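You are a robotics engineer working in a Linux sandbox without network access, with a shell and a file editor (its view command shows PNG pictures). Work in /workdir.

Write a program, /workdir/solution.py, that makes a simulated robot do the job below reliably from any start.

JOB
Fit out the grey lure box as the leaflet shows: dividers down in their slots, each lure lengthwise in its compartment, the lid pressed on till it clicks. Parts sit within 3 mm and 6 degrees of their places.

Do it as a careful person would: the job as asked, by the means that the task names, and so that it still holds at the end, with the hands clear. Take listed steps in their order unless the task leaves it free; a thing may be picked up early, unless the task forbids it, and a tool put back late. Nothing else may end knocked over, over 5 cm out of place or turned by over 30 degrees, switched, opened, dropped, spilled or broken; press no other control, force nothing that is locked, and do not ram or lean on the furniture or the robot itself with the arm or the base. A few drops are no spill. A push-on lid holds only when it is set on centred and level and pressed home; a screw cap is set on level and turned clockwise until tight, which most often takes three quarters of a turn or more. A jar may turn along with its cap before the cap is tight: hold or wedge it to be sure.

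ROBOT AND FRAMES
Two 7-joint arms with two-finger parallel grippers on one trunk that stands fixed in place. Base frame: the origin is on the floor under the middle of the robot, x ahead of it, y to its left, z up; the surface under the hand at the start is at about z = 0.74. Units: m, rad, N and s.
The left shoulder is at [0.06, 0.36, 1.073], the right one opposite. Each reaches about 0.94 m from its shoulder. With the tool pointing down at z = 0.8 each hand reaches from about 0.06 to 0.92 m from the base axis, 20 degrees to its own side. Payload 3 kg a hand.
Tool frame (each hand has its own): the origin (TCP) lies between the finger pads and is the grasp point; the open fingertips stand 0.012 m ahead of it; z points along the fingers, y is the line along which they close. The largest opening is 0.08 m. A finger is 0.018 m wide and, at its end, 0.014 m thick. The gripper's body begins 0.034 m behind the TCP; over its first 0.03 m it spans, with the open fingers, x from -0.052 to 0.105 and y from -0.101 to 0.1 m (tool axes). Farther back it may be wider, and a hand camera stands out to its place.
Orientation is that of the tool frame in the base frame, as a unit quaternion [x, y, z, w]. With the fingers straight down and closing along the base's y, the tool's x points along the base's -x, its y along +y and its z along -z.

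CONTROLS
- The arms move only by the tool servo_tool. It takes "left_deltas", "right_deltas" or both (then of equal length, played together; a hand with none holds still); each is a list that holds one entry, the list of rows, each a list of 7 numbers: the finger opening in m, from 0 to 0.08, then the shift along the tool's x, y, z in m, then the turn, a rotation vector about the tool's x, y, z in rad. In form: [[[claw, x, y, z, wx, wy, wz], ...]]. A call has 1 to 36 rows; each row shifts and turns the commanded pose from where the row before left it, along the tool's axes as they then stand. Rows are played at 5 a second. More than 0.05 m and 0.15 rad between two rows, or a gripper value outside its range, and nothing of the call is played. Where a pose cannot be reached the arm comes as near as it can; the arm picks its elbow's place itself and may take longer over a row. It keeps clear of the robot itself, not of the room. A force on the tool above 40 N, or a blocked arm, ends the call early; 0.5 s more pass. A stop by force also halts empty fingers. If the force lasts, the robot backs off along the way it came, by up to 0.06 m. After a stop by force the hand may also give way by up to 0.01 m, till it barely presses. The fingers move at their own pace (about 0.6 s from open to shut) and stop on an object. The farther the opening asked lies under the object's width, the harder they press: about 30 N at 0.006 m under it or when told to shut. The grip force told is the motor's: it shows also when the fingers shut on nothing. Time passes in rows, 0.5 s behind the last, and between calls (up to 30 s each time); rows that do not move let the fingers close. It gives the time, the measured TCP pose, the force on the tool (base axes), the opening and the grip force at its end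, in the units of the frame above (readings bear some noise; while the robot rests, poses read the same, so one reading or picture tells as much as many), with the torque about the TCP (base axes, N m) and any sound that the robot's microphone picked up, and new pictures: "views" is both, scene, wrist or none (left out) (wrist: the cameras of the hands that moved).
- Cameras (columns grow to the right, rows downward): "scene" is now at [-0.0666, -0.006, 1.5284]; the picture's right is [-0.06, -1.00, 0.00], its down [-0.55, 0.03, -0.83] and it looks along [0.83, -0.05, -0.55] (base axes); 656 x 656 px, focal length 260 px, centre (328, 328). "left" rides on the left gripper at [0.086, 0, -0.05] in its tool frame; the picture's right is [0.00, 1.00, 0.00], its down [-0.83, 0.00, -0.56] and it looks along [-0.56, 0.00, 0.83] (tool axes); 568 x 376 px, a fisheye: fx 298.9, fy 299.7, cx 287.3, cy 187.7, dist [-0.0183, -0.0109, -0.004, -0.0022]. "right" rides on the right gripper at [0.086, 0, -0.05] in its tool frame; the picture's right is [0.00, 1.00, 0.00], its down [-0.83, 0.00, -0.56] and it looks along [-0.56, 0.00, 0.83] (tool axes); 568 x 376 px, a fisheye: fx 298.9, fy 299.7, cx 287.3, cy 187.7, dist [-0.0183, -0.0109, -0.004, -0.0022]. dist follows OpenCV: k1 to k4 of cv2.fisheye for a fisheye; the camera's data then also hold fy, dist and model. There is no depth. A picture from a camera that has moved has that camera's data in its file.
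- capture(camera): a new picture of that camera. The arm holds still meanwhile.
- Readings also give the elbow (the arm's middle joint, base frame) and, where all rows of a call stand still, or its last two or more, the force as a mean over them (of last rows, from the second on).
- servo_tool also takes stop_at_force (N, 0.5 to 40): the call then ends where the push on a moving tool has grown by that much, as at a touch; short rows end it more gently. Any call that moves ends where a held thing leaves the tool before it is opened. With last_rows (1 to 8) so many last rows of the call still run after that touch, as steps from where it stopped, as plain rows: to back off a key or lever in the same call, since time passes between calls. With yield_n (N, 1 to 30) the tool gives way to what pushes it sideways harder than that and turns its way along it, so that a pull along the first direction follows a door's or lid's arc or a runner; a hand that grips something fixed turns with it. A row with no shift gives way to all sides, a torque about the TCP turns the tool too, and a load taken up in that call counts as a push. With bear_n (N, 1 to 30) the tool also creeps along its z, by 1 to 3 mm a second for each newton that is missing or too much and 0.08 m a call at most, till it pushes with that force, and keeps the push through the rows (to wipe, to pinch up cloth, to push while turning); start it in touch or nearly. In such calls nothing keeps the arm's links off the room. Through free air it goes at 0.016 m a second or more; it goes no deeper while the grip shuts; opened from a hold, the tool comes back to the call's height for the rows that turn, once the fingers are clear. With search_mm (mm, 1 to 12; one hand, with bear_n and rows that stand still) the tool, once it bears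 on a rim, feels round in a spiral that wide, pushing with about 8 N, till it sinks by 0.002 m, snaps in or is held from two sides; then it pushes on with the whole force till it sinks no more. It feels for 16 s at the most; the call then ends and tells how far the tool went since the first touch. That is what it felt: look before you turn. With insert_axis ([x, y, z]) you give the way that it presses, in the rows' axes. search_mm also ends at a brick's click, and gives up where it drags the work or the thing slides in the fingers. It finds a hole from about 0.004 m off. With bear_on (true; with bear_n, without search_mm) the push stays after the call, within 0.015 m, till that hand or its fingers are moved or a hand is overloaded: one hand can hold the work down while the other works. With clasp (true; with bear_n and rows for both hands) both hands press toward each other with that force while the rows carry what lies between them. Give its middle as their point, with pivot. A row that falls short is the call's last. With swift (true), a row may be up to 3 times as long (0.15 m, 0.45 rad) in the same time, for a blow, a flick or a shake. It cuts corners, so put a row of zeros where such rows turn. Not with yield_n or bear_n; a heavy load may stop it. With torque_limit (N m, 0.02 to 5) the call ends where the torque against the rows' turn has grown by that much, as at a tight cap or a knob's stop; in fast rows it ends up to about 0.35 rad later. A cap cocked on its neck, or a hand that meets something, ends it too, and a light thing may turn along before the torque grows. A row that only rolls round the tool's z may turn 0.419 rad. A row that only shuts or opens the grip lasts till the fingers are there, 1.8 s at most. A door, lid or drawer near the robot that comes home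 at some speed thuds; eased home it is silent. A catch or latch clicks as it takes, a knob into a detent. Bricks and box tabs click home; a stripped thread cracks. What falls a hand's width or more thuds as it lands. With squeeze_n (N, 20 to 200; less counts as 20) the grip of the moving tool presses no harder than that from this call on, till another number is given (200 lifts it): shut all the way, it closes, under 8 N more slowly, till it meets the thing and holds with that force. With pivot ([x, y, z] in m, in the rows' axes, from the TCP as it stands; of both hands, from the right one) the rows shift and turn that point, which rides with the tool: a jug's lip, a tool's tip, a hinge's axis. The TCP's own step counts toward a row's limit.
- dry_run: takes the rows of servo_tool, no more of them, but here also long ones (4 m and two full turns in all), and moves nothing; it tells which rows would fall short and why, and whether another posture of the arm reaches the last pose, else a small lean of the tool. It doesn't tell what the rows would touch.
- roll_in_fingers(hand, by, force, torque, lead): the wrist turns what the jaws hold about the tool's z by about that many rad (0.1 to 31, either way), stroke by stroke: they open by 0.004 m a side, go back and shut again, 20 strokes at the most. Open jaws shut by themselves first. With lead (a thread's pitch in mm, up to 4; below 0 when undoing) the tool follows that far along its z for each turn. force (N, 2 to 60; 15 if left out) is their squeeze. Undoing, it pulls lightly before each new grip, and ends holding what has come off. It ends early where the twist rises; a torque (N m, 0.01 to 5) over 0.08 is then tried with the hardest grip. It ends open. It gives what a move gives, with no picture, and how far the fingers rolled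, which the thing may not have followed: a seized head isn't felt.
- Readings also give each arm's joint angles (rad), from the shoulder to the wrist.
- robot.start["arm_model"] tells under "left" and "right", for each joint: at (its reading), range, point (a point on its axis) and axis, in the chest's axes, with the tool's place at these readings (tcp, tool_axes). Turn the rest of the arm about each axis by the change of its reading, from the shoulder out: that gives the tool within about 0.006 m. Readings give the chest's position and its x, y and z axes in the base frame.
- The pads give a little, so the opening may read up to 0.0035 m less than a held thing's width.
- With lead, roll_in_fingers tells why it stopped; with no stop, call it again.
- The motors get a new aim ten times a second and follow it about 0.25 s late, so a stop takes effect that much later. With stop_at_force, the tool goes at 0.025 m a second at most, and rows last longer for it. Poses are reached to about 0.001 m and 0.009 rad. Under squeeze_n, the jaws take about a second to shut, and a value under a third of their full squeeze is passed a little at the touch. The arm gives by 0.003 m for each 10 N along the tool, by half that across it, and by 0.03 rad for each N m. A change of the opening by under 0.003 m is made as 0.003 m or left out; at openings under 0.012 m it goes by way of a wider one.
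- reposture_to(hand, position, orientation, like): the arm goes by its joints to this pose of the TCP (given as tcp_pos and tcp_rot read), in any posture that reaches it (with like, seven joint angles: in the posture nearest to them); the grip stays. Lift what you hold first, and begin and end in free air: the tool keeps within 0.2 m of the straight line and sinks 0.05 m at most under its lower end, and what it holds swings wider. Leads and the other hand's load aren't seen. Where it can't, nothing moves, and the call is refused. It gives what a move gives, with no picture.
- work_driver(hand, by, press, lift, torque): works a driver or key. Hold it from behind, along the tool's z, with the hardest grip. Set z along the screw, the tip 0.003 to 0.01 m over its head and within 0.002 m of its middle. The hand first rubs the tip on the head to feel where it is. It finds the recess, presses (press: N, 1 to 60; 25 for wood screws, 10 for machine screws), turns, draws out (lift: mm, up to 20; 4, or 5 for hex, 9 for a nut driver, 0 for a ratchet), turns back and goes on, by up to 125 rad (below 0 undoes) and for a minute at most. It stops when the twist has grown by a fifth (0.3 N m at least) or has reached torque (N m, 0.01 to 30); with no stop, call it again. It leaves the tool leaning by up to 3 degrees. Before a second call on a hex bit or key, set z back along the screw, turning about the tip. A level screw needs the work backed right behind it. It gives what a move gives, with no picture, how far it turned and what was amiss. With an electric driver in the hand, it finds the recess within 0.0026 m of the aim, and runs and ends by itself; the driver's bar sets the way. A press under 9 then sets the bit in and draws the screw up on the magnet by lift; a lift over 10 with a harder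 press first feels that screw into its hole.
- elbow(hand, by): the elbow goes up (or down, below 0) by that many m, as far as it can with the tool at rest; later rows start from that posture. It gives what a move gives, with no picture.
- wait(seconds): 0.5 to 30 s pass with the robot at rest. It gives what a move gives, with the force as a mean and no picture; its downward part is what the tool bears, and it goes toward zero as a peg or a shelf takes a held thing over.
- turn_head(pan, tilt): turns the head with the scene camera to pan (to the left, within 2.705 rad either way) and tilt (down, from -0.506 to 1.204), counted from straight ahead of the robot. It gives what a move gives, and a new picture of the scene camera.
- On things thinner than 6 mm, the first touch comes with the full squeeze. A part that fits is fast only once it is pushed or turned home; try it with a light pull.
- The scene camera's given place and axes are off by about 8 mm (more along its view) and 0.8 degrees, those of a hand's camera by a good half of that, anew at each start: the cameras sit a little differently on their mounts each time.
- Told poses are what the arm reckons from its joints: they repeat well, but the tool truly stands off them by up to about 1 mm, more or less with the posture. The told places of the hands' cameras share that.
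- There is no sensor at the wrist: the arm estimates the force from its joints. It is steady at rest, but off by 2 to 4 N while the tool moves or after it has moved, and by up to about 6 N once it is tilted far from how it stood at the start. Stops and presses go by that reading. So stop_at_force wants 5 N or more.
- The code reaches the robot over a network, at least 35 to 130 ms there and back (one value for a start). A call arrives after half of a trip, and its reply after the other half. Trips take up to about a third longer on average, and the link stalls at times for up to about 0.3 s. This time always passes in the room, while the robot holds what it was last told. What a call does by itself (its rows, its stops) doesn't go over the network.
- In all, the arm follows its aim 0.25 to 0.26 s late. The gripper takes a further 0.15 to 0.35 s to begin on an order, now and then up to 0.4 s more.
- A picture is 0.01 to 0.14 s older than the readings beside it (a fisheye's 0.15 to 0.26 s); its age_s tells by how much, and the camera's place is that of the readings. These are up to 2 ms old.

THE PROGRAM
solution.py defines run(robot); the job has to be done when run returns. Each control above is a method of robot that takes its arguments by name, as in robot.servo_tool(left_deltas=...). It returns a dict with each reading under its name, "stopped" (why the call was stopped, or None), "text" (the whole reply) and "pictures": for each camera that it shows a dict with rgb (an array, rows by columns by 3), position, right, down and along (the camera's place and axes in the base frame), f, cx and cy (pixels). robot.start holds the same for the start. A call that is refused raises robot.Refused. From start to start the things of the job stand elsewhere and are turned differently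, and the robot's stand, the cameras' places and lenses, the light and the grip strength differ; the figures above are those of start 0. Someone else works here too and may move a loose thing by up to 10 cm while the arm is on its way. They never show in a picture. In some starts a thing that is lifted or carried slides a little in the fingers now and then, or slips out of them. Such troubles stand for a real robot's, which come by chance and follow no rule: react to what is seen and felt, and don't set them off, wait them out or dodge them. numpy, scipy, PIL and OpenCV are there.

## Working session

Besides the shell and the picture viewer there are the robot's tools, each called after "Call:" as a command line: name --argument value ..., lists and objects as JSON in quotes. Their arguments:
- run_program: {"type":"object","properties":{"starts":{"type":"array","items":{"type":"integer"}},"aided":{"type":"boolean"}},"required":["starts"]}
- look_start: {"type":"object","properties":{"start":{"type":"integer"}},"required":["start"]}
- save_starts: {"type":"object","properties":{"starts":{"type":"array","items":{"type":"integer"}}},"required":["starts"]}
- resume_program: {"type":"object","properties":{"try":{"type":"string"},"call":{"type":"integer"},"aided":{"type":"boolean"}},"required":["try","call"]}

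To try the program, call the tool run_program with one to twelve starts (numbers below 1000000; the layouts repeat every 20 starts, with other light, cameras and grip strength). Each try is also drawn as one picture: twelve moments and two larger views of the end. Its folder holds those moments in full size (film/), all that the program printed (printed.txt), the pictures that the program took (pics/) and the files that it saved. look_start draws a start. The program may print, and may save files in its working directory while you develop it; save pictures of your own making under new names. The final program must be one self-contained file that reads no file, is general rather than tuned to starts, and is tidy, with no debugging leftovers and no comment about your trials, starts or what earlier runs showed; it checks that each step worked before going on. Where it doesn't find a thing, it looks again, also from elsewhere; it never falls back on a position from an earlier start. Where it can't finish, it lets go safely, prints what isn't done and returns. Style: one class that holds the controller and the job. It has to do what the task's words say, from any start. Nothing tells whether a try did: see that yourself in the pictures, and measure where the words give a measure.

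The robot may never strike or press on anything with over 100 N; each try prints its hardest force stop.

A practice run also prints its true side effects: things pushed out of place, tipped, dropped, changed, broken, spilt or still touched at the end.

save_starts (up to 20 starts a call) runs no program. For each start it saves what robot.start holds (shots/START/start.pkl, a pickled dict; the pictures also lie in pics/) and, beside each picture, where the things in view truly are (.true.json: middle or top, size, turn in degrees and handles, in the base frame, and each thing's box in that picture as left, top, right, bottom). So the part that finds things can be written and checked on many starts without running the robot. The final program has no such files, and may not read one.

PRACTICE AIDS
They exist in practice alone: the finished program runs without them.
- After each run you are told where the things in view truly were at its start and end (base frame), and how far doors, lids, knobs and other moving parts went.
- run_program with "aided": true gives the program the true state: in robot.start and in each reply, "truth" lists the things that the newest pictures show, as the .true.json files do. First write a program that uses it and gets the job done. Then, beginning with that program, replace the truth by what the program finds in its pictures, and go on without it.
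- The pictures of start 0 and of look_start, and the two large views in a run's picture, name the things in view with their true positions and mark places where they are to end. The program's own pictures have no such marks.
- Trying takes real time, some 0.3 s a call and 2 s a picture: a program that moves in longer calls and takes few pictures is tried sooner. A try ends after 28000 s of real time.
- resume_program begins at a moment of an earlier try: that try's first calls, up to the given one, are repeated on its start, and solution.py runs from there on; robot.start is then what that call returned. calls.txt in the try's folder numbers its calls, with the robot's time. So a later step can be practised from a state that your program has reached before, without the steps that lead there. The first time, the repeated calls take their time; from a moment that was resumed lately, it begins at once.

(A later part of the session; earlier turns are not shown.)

View /workdir/v/a.png

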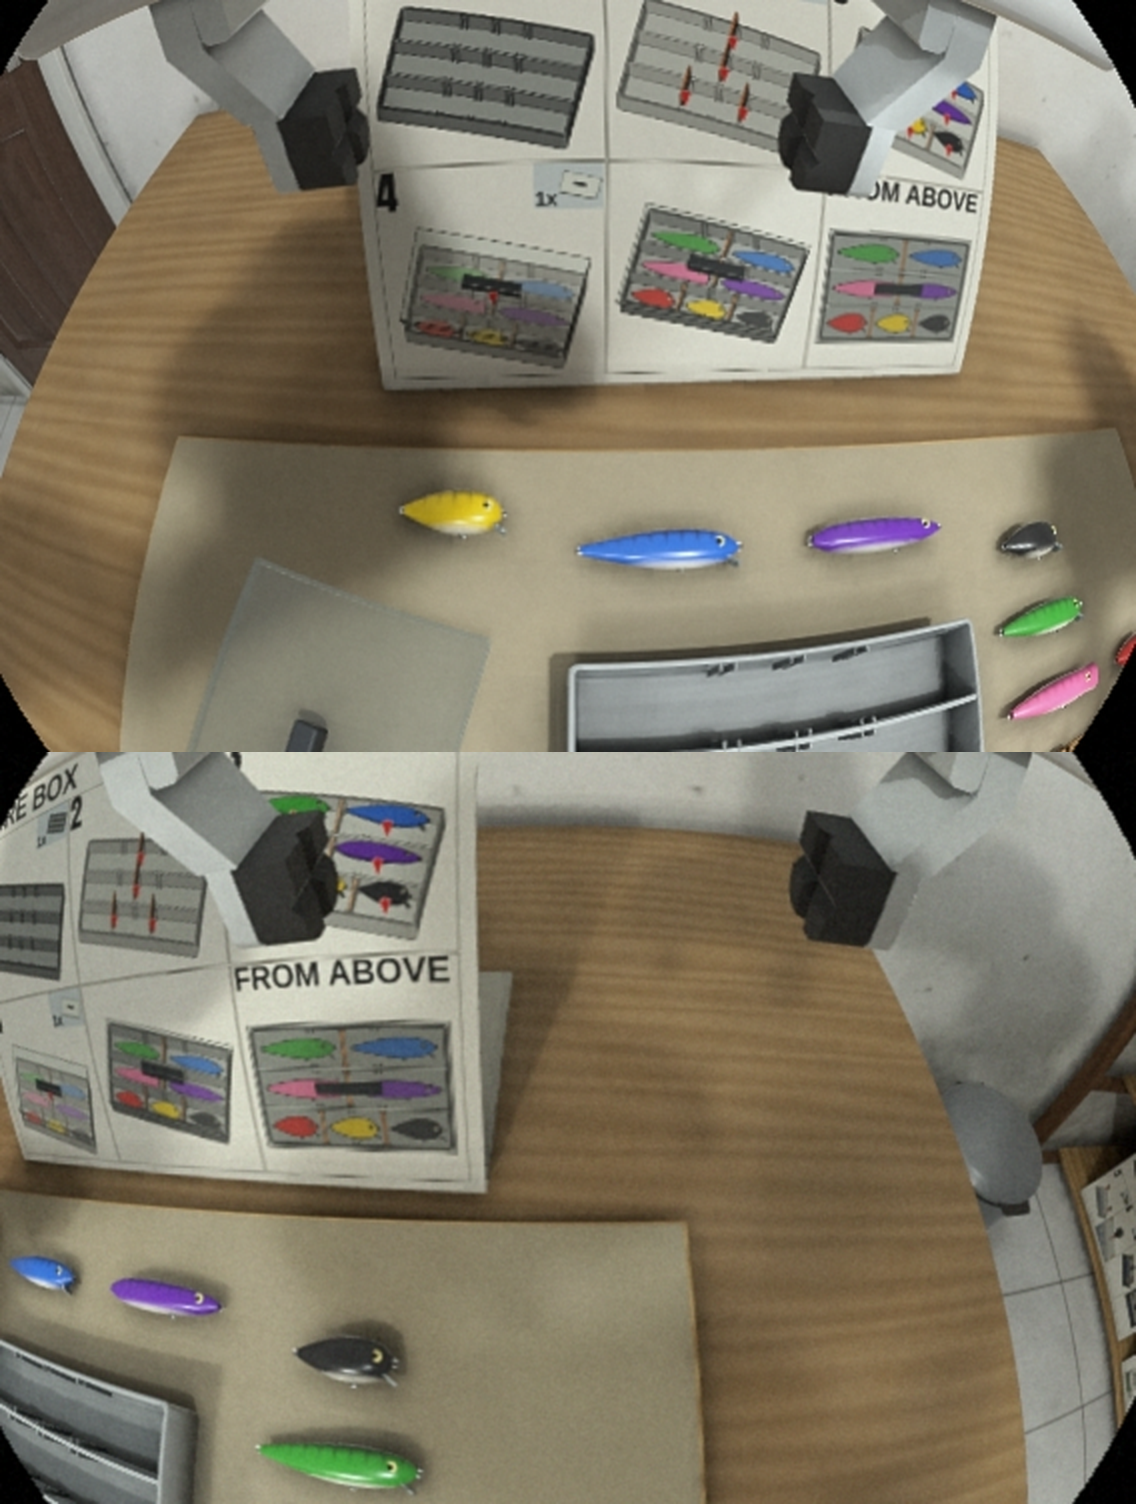

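View /workdir/v/b.png

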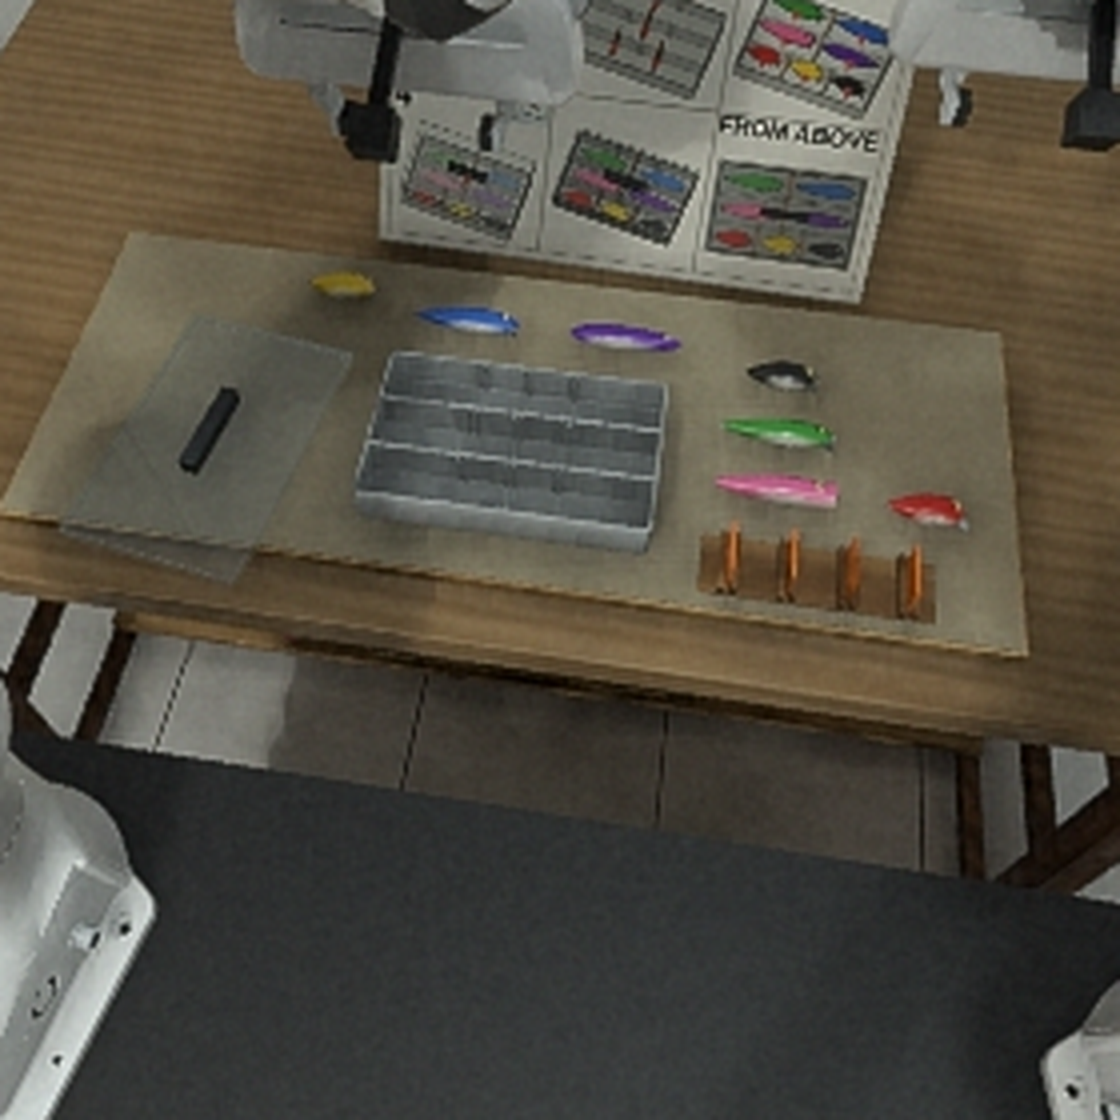

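```bash
cd /workdir; cat > cam.py <<'E'
import numpy as np, cv2, json, pickle
def project(p, P):
    P=np.asarray(P,float); d=P-np.asarray(p['position'])
    x=d@np.asarray(p['right']); y=d@np.asarray(p['down']); z=d@np.asarray(p['along'])
    if p.get('model')=='fisheye':
        r=np.hypot(x,y); th=np.arctan2(r,z); k=p['dist']; t2=th*th
        td=th*(1+t2*(k[0]+t2*(k[1]+t2*(k[2]+t2*k[3]))))
        s=td/np.maximum(r,1e-9)
        return np.stack([p['cx']+p['f']*x*s,p['cy']+p['fy']*y*s],-1)
    return np.stack([p['cx']+p['f']*x/z,p['cy']+p['f']*y/z],-1)
def ortho(p,c,w,h,z,res):
    "top view: up = +x, left = +y"
    ys=c[1]+w/2-(np.arange(int(w/res))+.5)*res; xs=c[0]+h/2-(np.arange(int(h/res))+.5)*res
    Y,X=np.meshgrid(ys,xs); uv=project(p,np.stack([X,Y,np.full_like(X,z)],-1)).astype(np.float32)
    return cv2.remap(p['rgb'],uv[...,0],uv[...,1],cv2.INTER_CUBIC)
def load(path):
    p=json.load(open(path.replace('.png','.json'))); p['rgb']=cv2.imread(path)[...,::-1].copy(); return p
def truth(s):
    th={}
    for c in ['scene','left','right']:
        for t in json.load(open(f'/workdir/shots/{s}/pics/000_{c}.true.json'))['things']:
            th[(t['name'],tuple(t['centre']))]=t
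    return list(th.values())
def save(path,im): cv2.imwrite(path,np.ascontiguousarray(im[...,::-1]))
E
python3 -c "
from cam import *
ims=[]
for s in range(20):
    st=pickle.load(open(f'shots/{s}/start.pkl','rb'))
    b=[t for t in truth(s) if t['name']=='grey lure box'][0]['centre']
    ims.append(ortho(st['pictures']['scene'],(b[0]+0.15,b[1]),0.9,0.65,0.76,0.0022))
save('v/a.png',np.vstack([np.hstack(ims[i*4:i*4+4]) for i in range(5)]))
"
```

```text
(no output)
```

View /workdir/v/a.png

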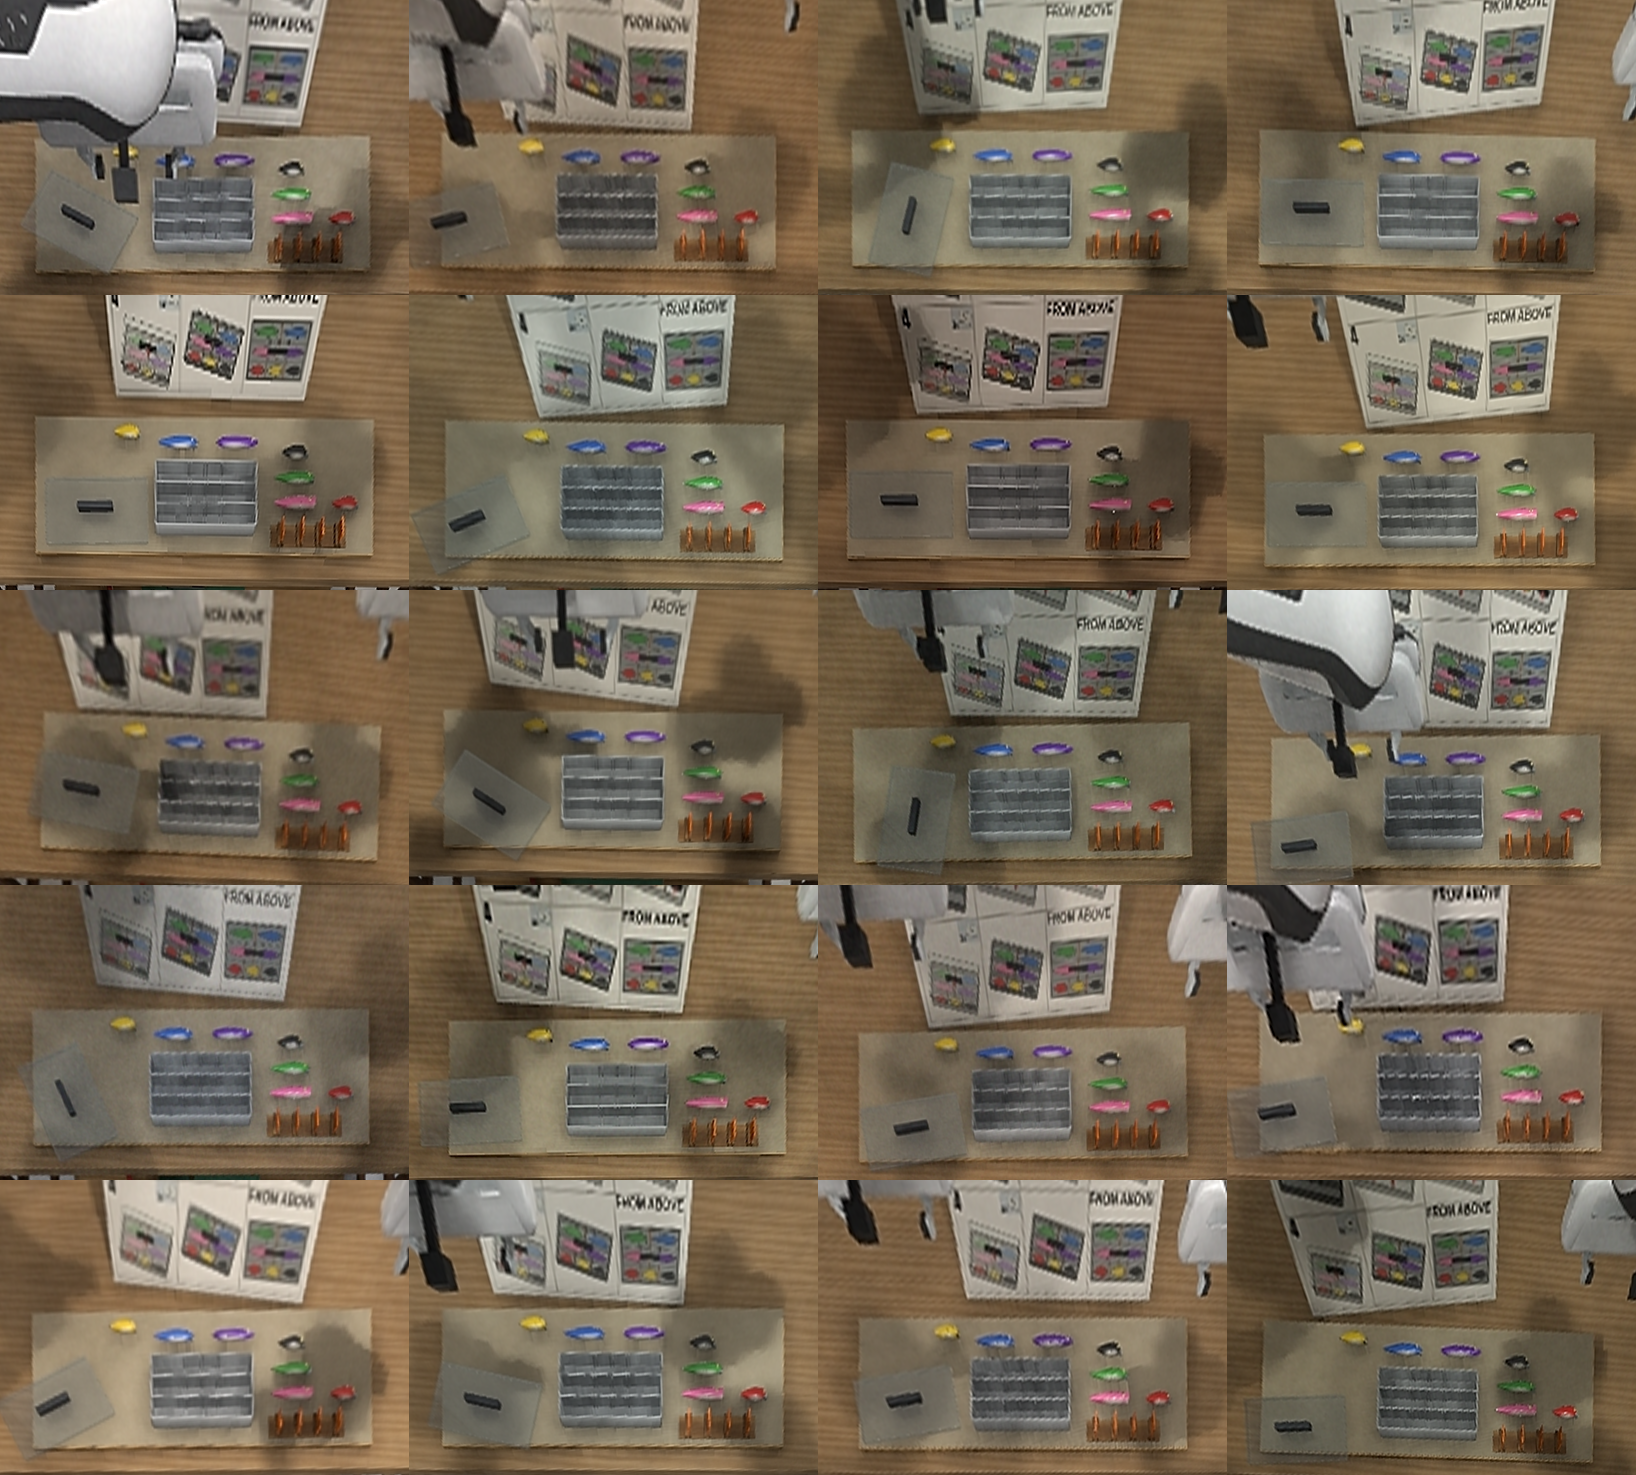

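```bash
cd /workdir; cat > devbase.py <<'E'
import numpy as np, cv2, pickle
from scipy.spatial.transform import Rotation as Rot
DOWN=np.diag([-1.,1.,-1.])
def ori(yaw=0,pitch=0,roll=0):
    return Rot.from_euler('z',yaw,degrees=True).as_matrix()@Rot.from_euler('y',pitch,degrees=True).as_matrix()@Rot.from_euler('x',roll,degrees=True).as_matrix()@DOWN
class B:
    def __init__(s,robot):
        s.r=robot; s.last=robot.start; s.claw={h:robot.start[h+'_finger_gap'] for h in('left','right')}; s.n=0
        s.claw={h:min(0.08,v) for h,v in s.claw.items()}
    def pose(s,h): return np.array(s.last[h+'_tcp_pos']),Rot.from_quat(s.last[h+'_tcp_rot']).as_matrix()
    def rows(s,h,p,R,claw,step=0.04,turn=0.13):
        p0,R0=s.pose(h); rv=Rot.from_matrix(R0.T@R).as_rotvec(); d=np.asarray(p)-p0
        n=max(1,int(np.ceil(max(np.linalg.norm(d)/step,np.linalg.norm(rv)/turn))))
        out=[];Rk=R0
        for i in range(n):
            out.append([claw,*(Rk.T@d/n),*(rv/n)]); Rk=Rk@Rot.from_rotvec(rv/n).as_matrix()
        return [[float(v) for v in r] for r in out]
    def move(s,h,p,R=None,claw=None,step=0.04,**kw):
        if claw is not None: s.claw[h]=claw
        if R is None: R=s.pose(h)[1]
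        rows=s.rows(h,p,R,s.claw[h],step)
        for i in range(0,len(rows),36):
            s.last=s.r.servo_tool(**{h+'_deltas':[rows[i:i+36]]},**kw)
            if s.last['stopped']: break
        q,Q=s.pose(h)
        print(h,'to',np.round(p,4),'err',np.round((q-p)*1000,1),np.round(Rot.from_matrix(Q@R.T).as_rotvec(degrees=True),2),'F',s.last[h+'_force'],'gap',s.last[h+'_finger_gap'],s.last[h+'_grip_force'],s.last['stopped'],'t',s.last['time_s'])
        return s.last
    def still(s,h,claw=None,n=1,**kw):
        if claw is not None: s.claw[h]=claw
        s.last=s.r.servo_tool(**{h+'_deltas':[[[s.claw[h],0,0,0,0,0,0]]*n]},**kw)
        print(h,'still',s.last[h+'_tcp_pos'],'F',s.last[h+'_force'],'gap',s.last[h+'_finger_gap'],s.last[h+'_grip_force'],s.last['stopped'],'t',s.last['time_s'])
        return s.last
    def snap(s,h,name):
        r=s.r.capture(camera=h)
        r2={k:v for k,v in r.items()}
        r2['pose']=s.pose(h) if h!='scene' else None
        pickle.dump(r2,open(name+'.pkl','wb')); return r
    def campose(s,h,campos,R):
        return np.asarray(campos)-R@np.array([0.086,0,-0.05])
E
cat > mk.sh <<'E'
#!/bin/bash
cat devbase.py $1 > solution.py
E
chmod +x mk.sh
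cat > e1.py <<'E'
def run(robot):
    b=B(robot); T={t['name']:t for t in robot.start['truth']}
    c=np.array(T['grey lure box']['centre']); lid=np.array(T['clear lid']['centre'])
    b.move('left',[lid[0],lid[1]+0.1,1.0],ori()); print(b.last['text'])
    r=b.snap('left','lid0'); print(r.keys()); print(r['text'])
    b.move('right',[c[0],c[1],1.0],ori(0,-25)); b.snap('right','leaf0')
    b.move('right',[c[0]+0.1,c[1]-0.1,0.93],ori(0,-25)); b.snap('right','leaf1')
    b.move('right',[c[0]+0.1,c[1]-0.05,1.02],ori(0,-25)); b.snap('right','leaf2')
    R=ori(0,34)
    b.move('right',b.campose('right',c+[0,0,0.19],R),R); b.snap('right','box0')
    b.move('right',b.campose('right',c+[0,0,0.14],R),R); b.snap('right','box1')
    R=ori(0,0)
    b.move('right',b.campose('right',c+[-0.09,0,0.12],R),R); b.snap('right','box2')
    b.move('right',b.campose('right',c+[-0.06,0,0.08],R),R); b.snap('right','box3')
    b.move('right',b.campose('right',c+[-0.12,-0.23,0.10],R),R); b.snap('right','rack0')
    R=ori(60,0)
    b.move('right',c+[-0.067,-0.165,0.05],R); b.snap('right','rack1')
    R=ori(0,0)
    b.move('right',c+[0.03,-0.195,0.06],R); b.snap('right','lure0')
    b.move('right',c+[0.03,-0.3,0.2],R)
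    b.move('left',b.campose('left',lid+[-0.09,0,0.13],R),R); b.snap('left','lid1')
    R=ori(0,34)
    b.move('left',b.campose('left',lid+[0,0,0.2],R),R); b.snap('left','lid2')
E
./mk.sh e1.py
```

```text
(no output)
```

Call:
run_program --starts '[6]' --aided true

```text
start 6: the program ran to its end; ended at 25 s after 27 calls; force stops 0; side effects: none; picture: runs/003_start6/film.png
truly, at the start (base frame, m): orange divider middle [0.408, -0.165, 0.771], turned -90.0 degrees; orange divider middle [0.408, -0.207, 0.771], turned -90.0 degrees; orange divider middle [0.408, -0.249, 0.771], turned -90.0 degrees; orange divider middle [0.408, -0.291, 0.771], turned -90.0 degrees; green minnow lure middle [0.53, -0.195, 0.762], turned -76.0 degrees; blue minnow lure middle [0.605, 0.06, 0.762], turned -76.0 degrees; pink popper lure middle [0.475, -0.195, 0.763], turned -88.0 degrees; purple pencil lure middle [0.605, -0.07, 0.762], turned -76.0 degrees; red crankbait lure middle [0.475, -0.305, 0.763], turned -81.0 degrees; yellow crankbait lure middle [0.625, 0.17, 0.763], turned -81.0 degrees; black crankbait lure middle [0.585, -0.195, 0.763], turned -81.0 degrees; clear lid middle [0.48, 0.252, 0.767], turned -90.0 degrees; lure box leaflet middle [0.795, 0.017, 0.873], turned -88.0 degrees; lure packing board middle [0.52, 0.0, 0.753], turned -90.0 degrees; grey lure box middle [0.475, 0.0, 0.771], turned -90.0 degrees
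truly, at the end (base frame, m): orange divider middle [0.408, -0.165, 0.771], turned -90.0 degrees; orange divider middle [0.408, -0.207, 0.771], turned -90.0 degrees; orange divider middle [0.408, -0.249, 0.771], turned -90.0 degrees; orange divider middle [0.408, -0.291, 0.771], turned -90.0 degrees; green minnow lure middle [0.53, -0.195, 0.762], turned -76.0 degrees; blue minnow lure middle [0.605, 0.06, 0.762], turned -76.0 degrees; pink popper lure middle [0.475, -0.195, 0.763], turned -88.0 degrees; purple pencil lure middle [0.605, -0.07, 0.762], turned -76.0 degrees; red crankbait lure middle [0.475, -0.305, 0.763], turned -81.0 degrees; yellow crankbait lure middle [0.625, 0.17, 0.763], turned -81.0 degrees; black crankbait lure middle [0.585, -0.195, 0.763], turned -81.0 degrees; clear lid middle [0.48, 0.252, 0.767], turned -90.0 degrees; grey lure box middle [0.475, 0.0, 0.771], turned -90.0 degrees; lure packing board middle [0.52, 0.0, 0.753], turned -90.0 degrees; lure box leaflet middle [0.795, 0.017, 0.873], turned -88.0 degrees
left to [0.48  0.352 1.   ] err [-0.1  0.   0.2] [-0.23 -0.23  0.  ] F [2.7, -0.9, 1.8] gap 0.08 0.1 None t 1.8
time_s: 1.8
left_tcp_pos: [0.4799, 0.352, 1.0002]
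left_tcp_rot: [0.0, 1.0, -0.002, 0.002]
left_force: [2.7, -0.9, 1.8]
left_ft_torque: [0.28, 0.27, 0.02]
left_finger_gap: 0.08
left_grip_force: 0.1
left_joint angles: [0.059, -0.29, -0.04, 2.585, -0.012, 0.845, 0.028]
left_elbow: [0.049, 0.364, 1.399]
right_tcp_pos: [0.434, -0.3479, 1.0648]
right_tcp_rot: [0.0, 1.0, 0.001, -0.001]
right_force: [-0.9, -1.6, -0.5]
right_ft_torque: [0.13, 0.0, -0.02]
right_finger_gap: 0.08
right_grip_force: 0.1
right_joint angles: [0.033, -0.531, 0.0, 2.613, 0.002, 1.063, 0.031]
right_elbow: [-0.0291, -0.3631, 1.3869]
left joints allow a turn about the tool's z of: [4.363, -2.094]
chest position: [0.0004, -0.0, 1.0732]
chest axes: [[1.0, 0.0001, -0.0001], [-0.0001, 1.0, 0.0001], [0.0001, -0.0001, 1.0]]
head pan, tilt: [-0.017, 0.88]
dict_keys(['stopped', 'text', 'taken', 'truth', 'pictures'])
taken
right to [0.475 0.    1.   ] err [-0.1  0.  -1.2] [-0.06  0.04 -0.25] F [1.8, -1.1, 1.4] gap 0.08 0.0 None t 4.4
right to [ 0.575 -0.1    0.93 ] err [0.3 0.4 0.5] [-0.12  0.18  0.56] F [0.5, 0.6, -0.2] gap 0.08 0.1 None t 5.8
right to [ 0.575 -0.05   1.02 ] err [-0.3 -0.6  0.2] [-0.09 -0.29 -0.14] F [1.7, -1.1, -1.1] gap 0.08 0.0 None t 7.0
right to [0.5183 0.     0.8715] err [0.2 0.9 0.3] [ 0.04 -0.17 -0.25] F [-2.1, -1.7, -0.1] gap 0.08 0.1 None t 9.2
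right to [0.5183 0.     0.8215] err [-0.6  0.2 -0.2] [0.18 0.44 0.19] F [-2.7, -1.0, 0.2] gap 0.08 0.1 None t 10.5
right to [0.471 0.    0.841] err [ 0.8 -0.4 -0.2] [ 0.   -0.34 -0.34] F [0.8, -0.9, -0.3] gap 0.08 0.0 None t 12.1
right to [0.501 0.    0.801] err [-0.1  0.1 -0.1] [0.   0.34 0.23] F [-0.6, 0.0, 0.4] gap 0.08 0.1 None t 13.1
right to [ 0.441 -0.23   0.821] err [-0.8 -0.4 -0.2] [ 0.23 -0.46  0.11] F [0.5, 0.9, -0.8] gap 0.08 0.1 None t 14.9
right to [ 0.408 -0.165  0.821] err [ 0.2  1.3 -0. ] [-0.43  0.28 -0.1 ] F [-0.1, -0.9, -0.6] gap 0.08 0.0 None t 17.3
right to [ 0.505 -0.195  0.831] err [ 0.3 -0.5 -0.7] [ 0.   -0.11 -0.34] F [-0.6, 0.0, 0.2] gap 0.08 0.0 None t 19.7
right to [ 0.505 -0.3    0.971] err [-0.1 -0.5 -0.4] [ 0.34 -0.11  0.34] F [-0.7, -0.7, -1.4] gap 0.08 0.1 None t 21.5
left to [0.476 0.252 0.847] err [-0.9  0.1 -0.2] [0.11 0.11 0.  ] F [-0.1, 2.8, 1.9] gap 0.08 0.1 None t 23.1
left to [0.5233 0.252  0.8775] err [0.4 0.5 0.1] [ 0.04 -0.03 -0.25] F [-0.3, -0.4, 2.2] gap 0.08 0.1 None t 24.8
```

```bash
cd /workdir; ls runs/003_start6 runs/003_start6/*/; cat > show.py <<'E'
import sys,pickle
from cam import *
def pic(f):
    r=pickle.load(open(f,'rb')); return list(r['pictures'].values())[0]
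if __name__=='__main__':
    d=sys.argv[1]; out=sys.argv[2]; k=float(sys.argv[3]); cols=int(sys.argv[4])
    ims=[cv2.resize(pic(f'{d}/{n}.pkl')['rgb'][::-1,::-1],None,fx=k,fy=k,interpolation=cv2.INTER_CUBIC) for n in sys.argv[5:]]
    while len(ims)%cols: ims.append(ims[0]*0)
    save(out,np.vstack([np.hstack(ims[i:i+cols]) for i in range(0,len(ims),cols)]))
E
python3 show.py runs/003_start6 v/a.png 2 1 leaf1 leaf2;  python3 show.py runs/003_start6 v/b.png 1.6 2 box1 box2 box3 rack0 rack1 lure0; python3 show.py runs/003_start6 v/c.png 2 1 lid1 lid2
```

```text
runs/003_start6:
box0.pkl
box1.pkl
box2.pkl
box3.pkl
calls.txt
film
film.png
leaf0.pkl
leaf1.pkl
leaf2.pkl
lid0.pkl
lid1.pkl
lid2.pkl
lure0.pkl
pics
printed.txt
rack0.pkl
rack1.pkl
solution.py

runs/003_start6/film/:
00_0s.png
01_0s.png
02_6s.png
03_6s.png
04_12s.png
05_12s.png
06_17s.png
07_17s.png
08_23s.png
09_23s.png
10_25s.png
11_25s.png

runs/003_start6/pics/:
000_left.json
000_left.png
000_right.json
000_right.png
000_scene.json
000_scene.png
002_left.json
002_left.png
004_right.json
004_right.png
007_right.json
007_right.png
009_right.json
009_right.png
011_right.json
011_right.png
013_right.json
013_right.png
016_right.json
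016_right.png
018_right.json
018_right.png
020_right.json
020_right.png
023_right.json
023_right.png
025_right.json
025_right.png
029_left.json
029_left.png
031_left.json
031_left.png
```

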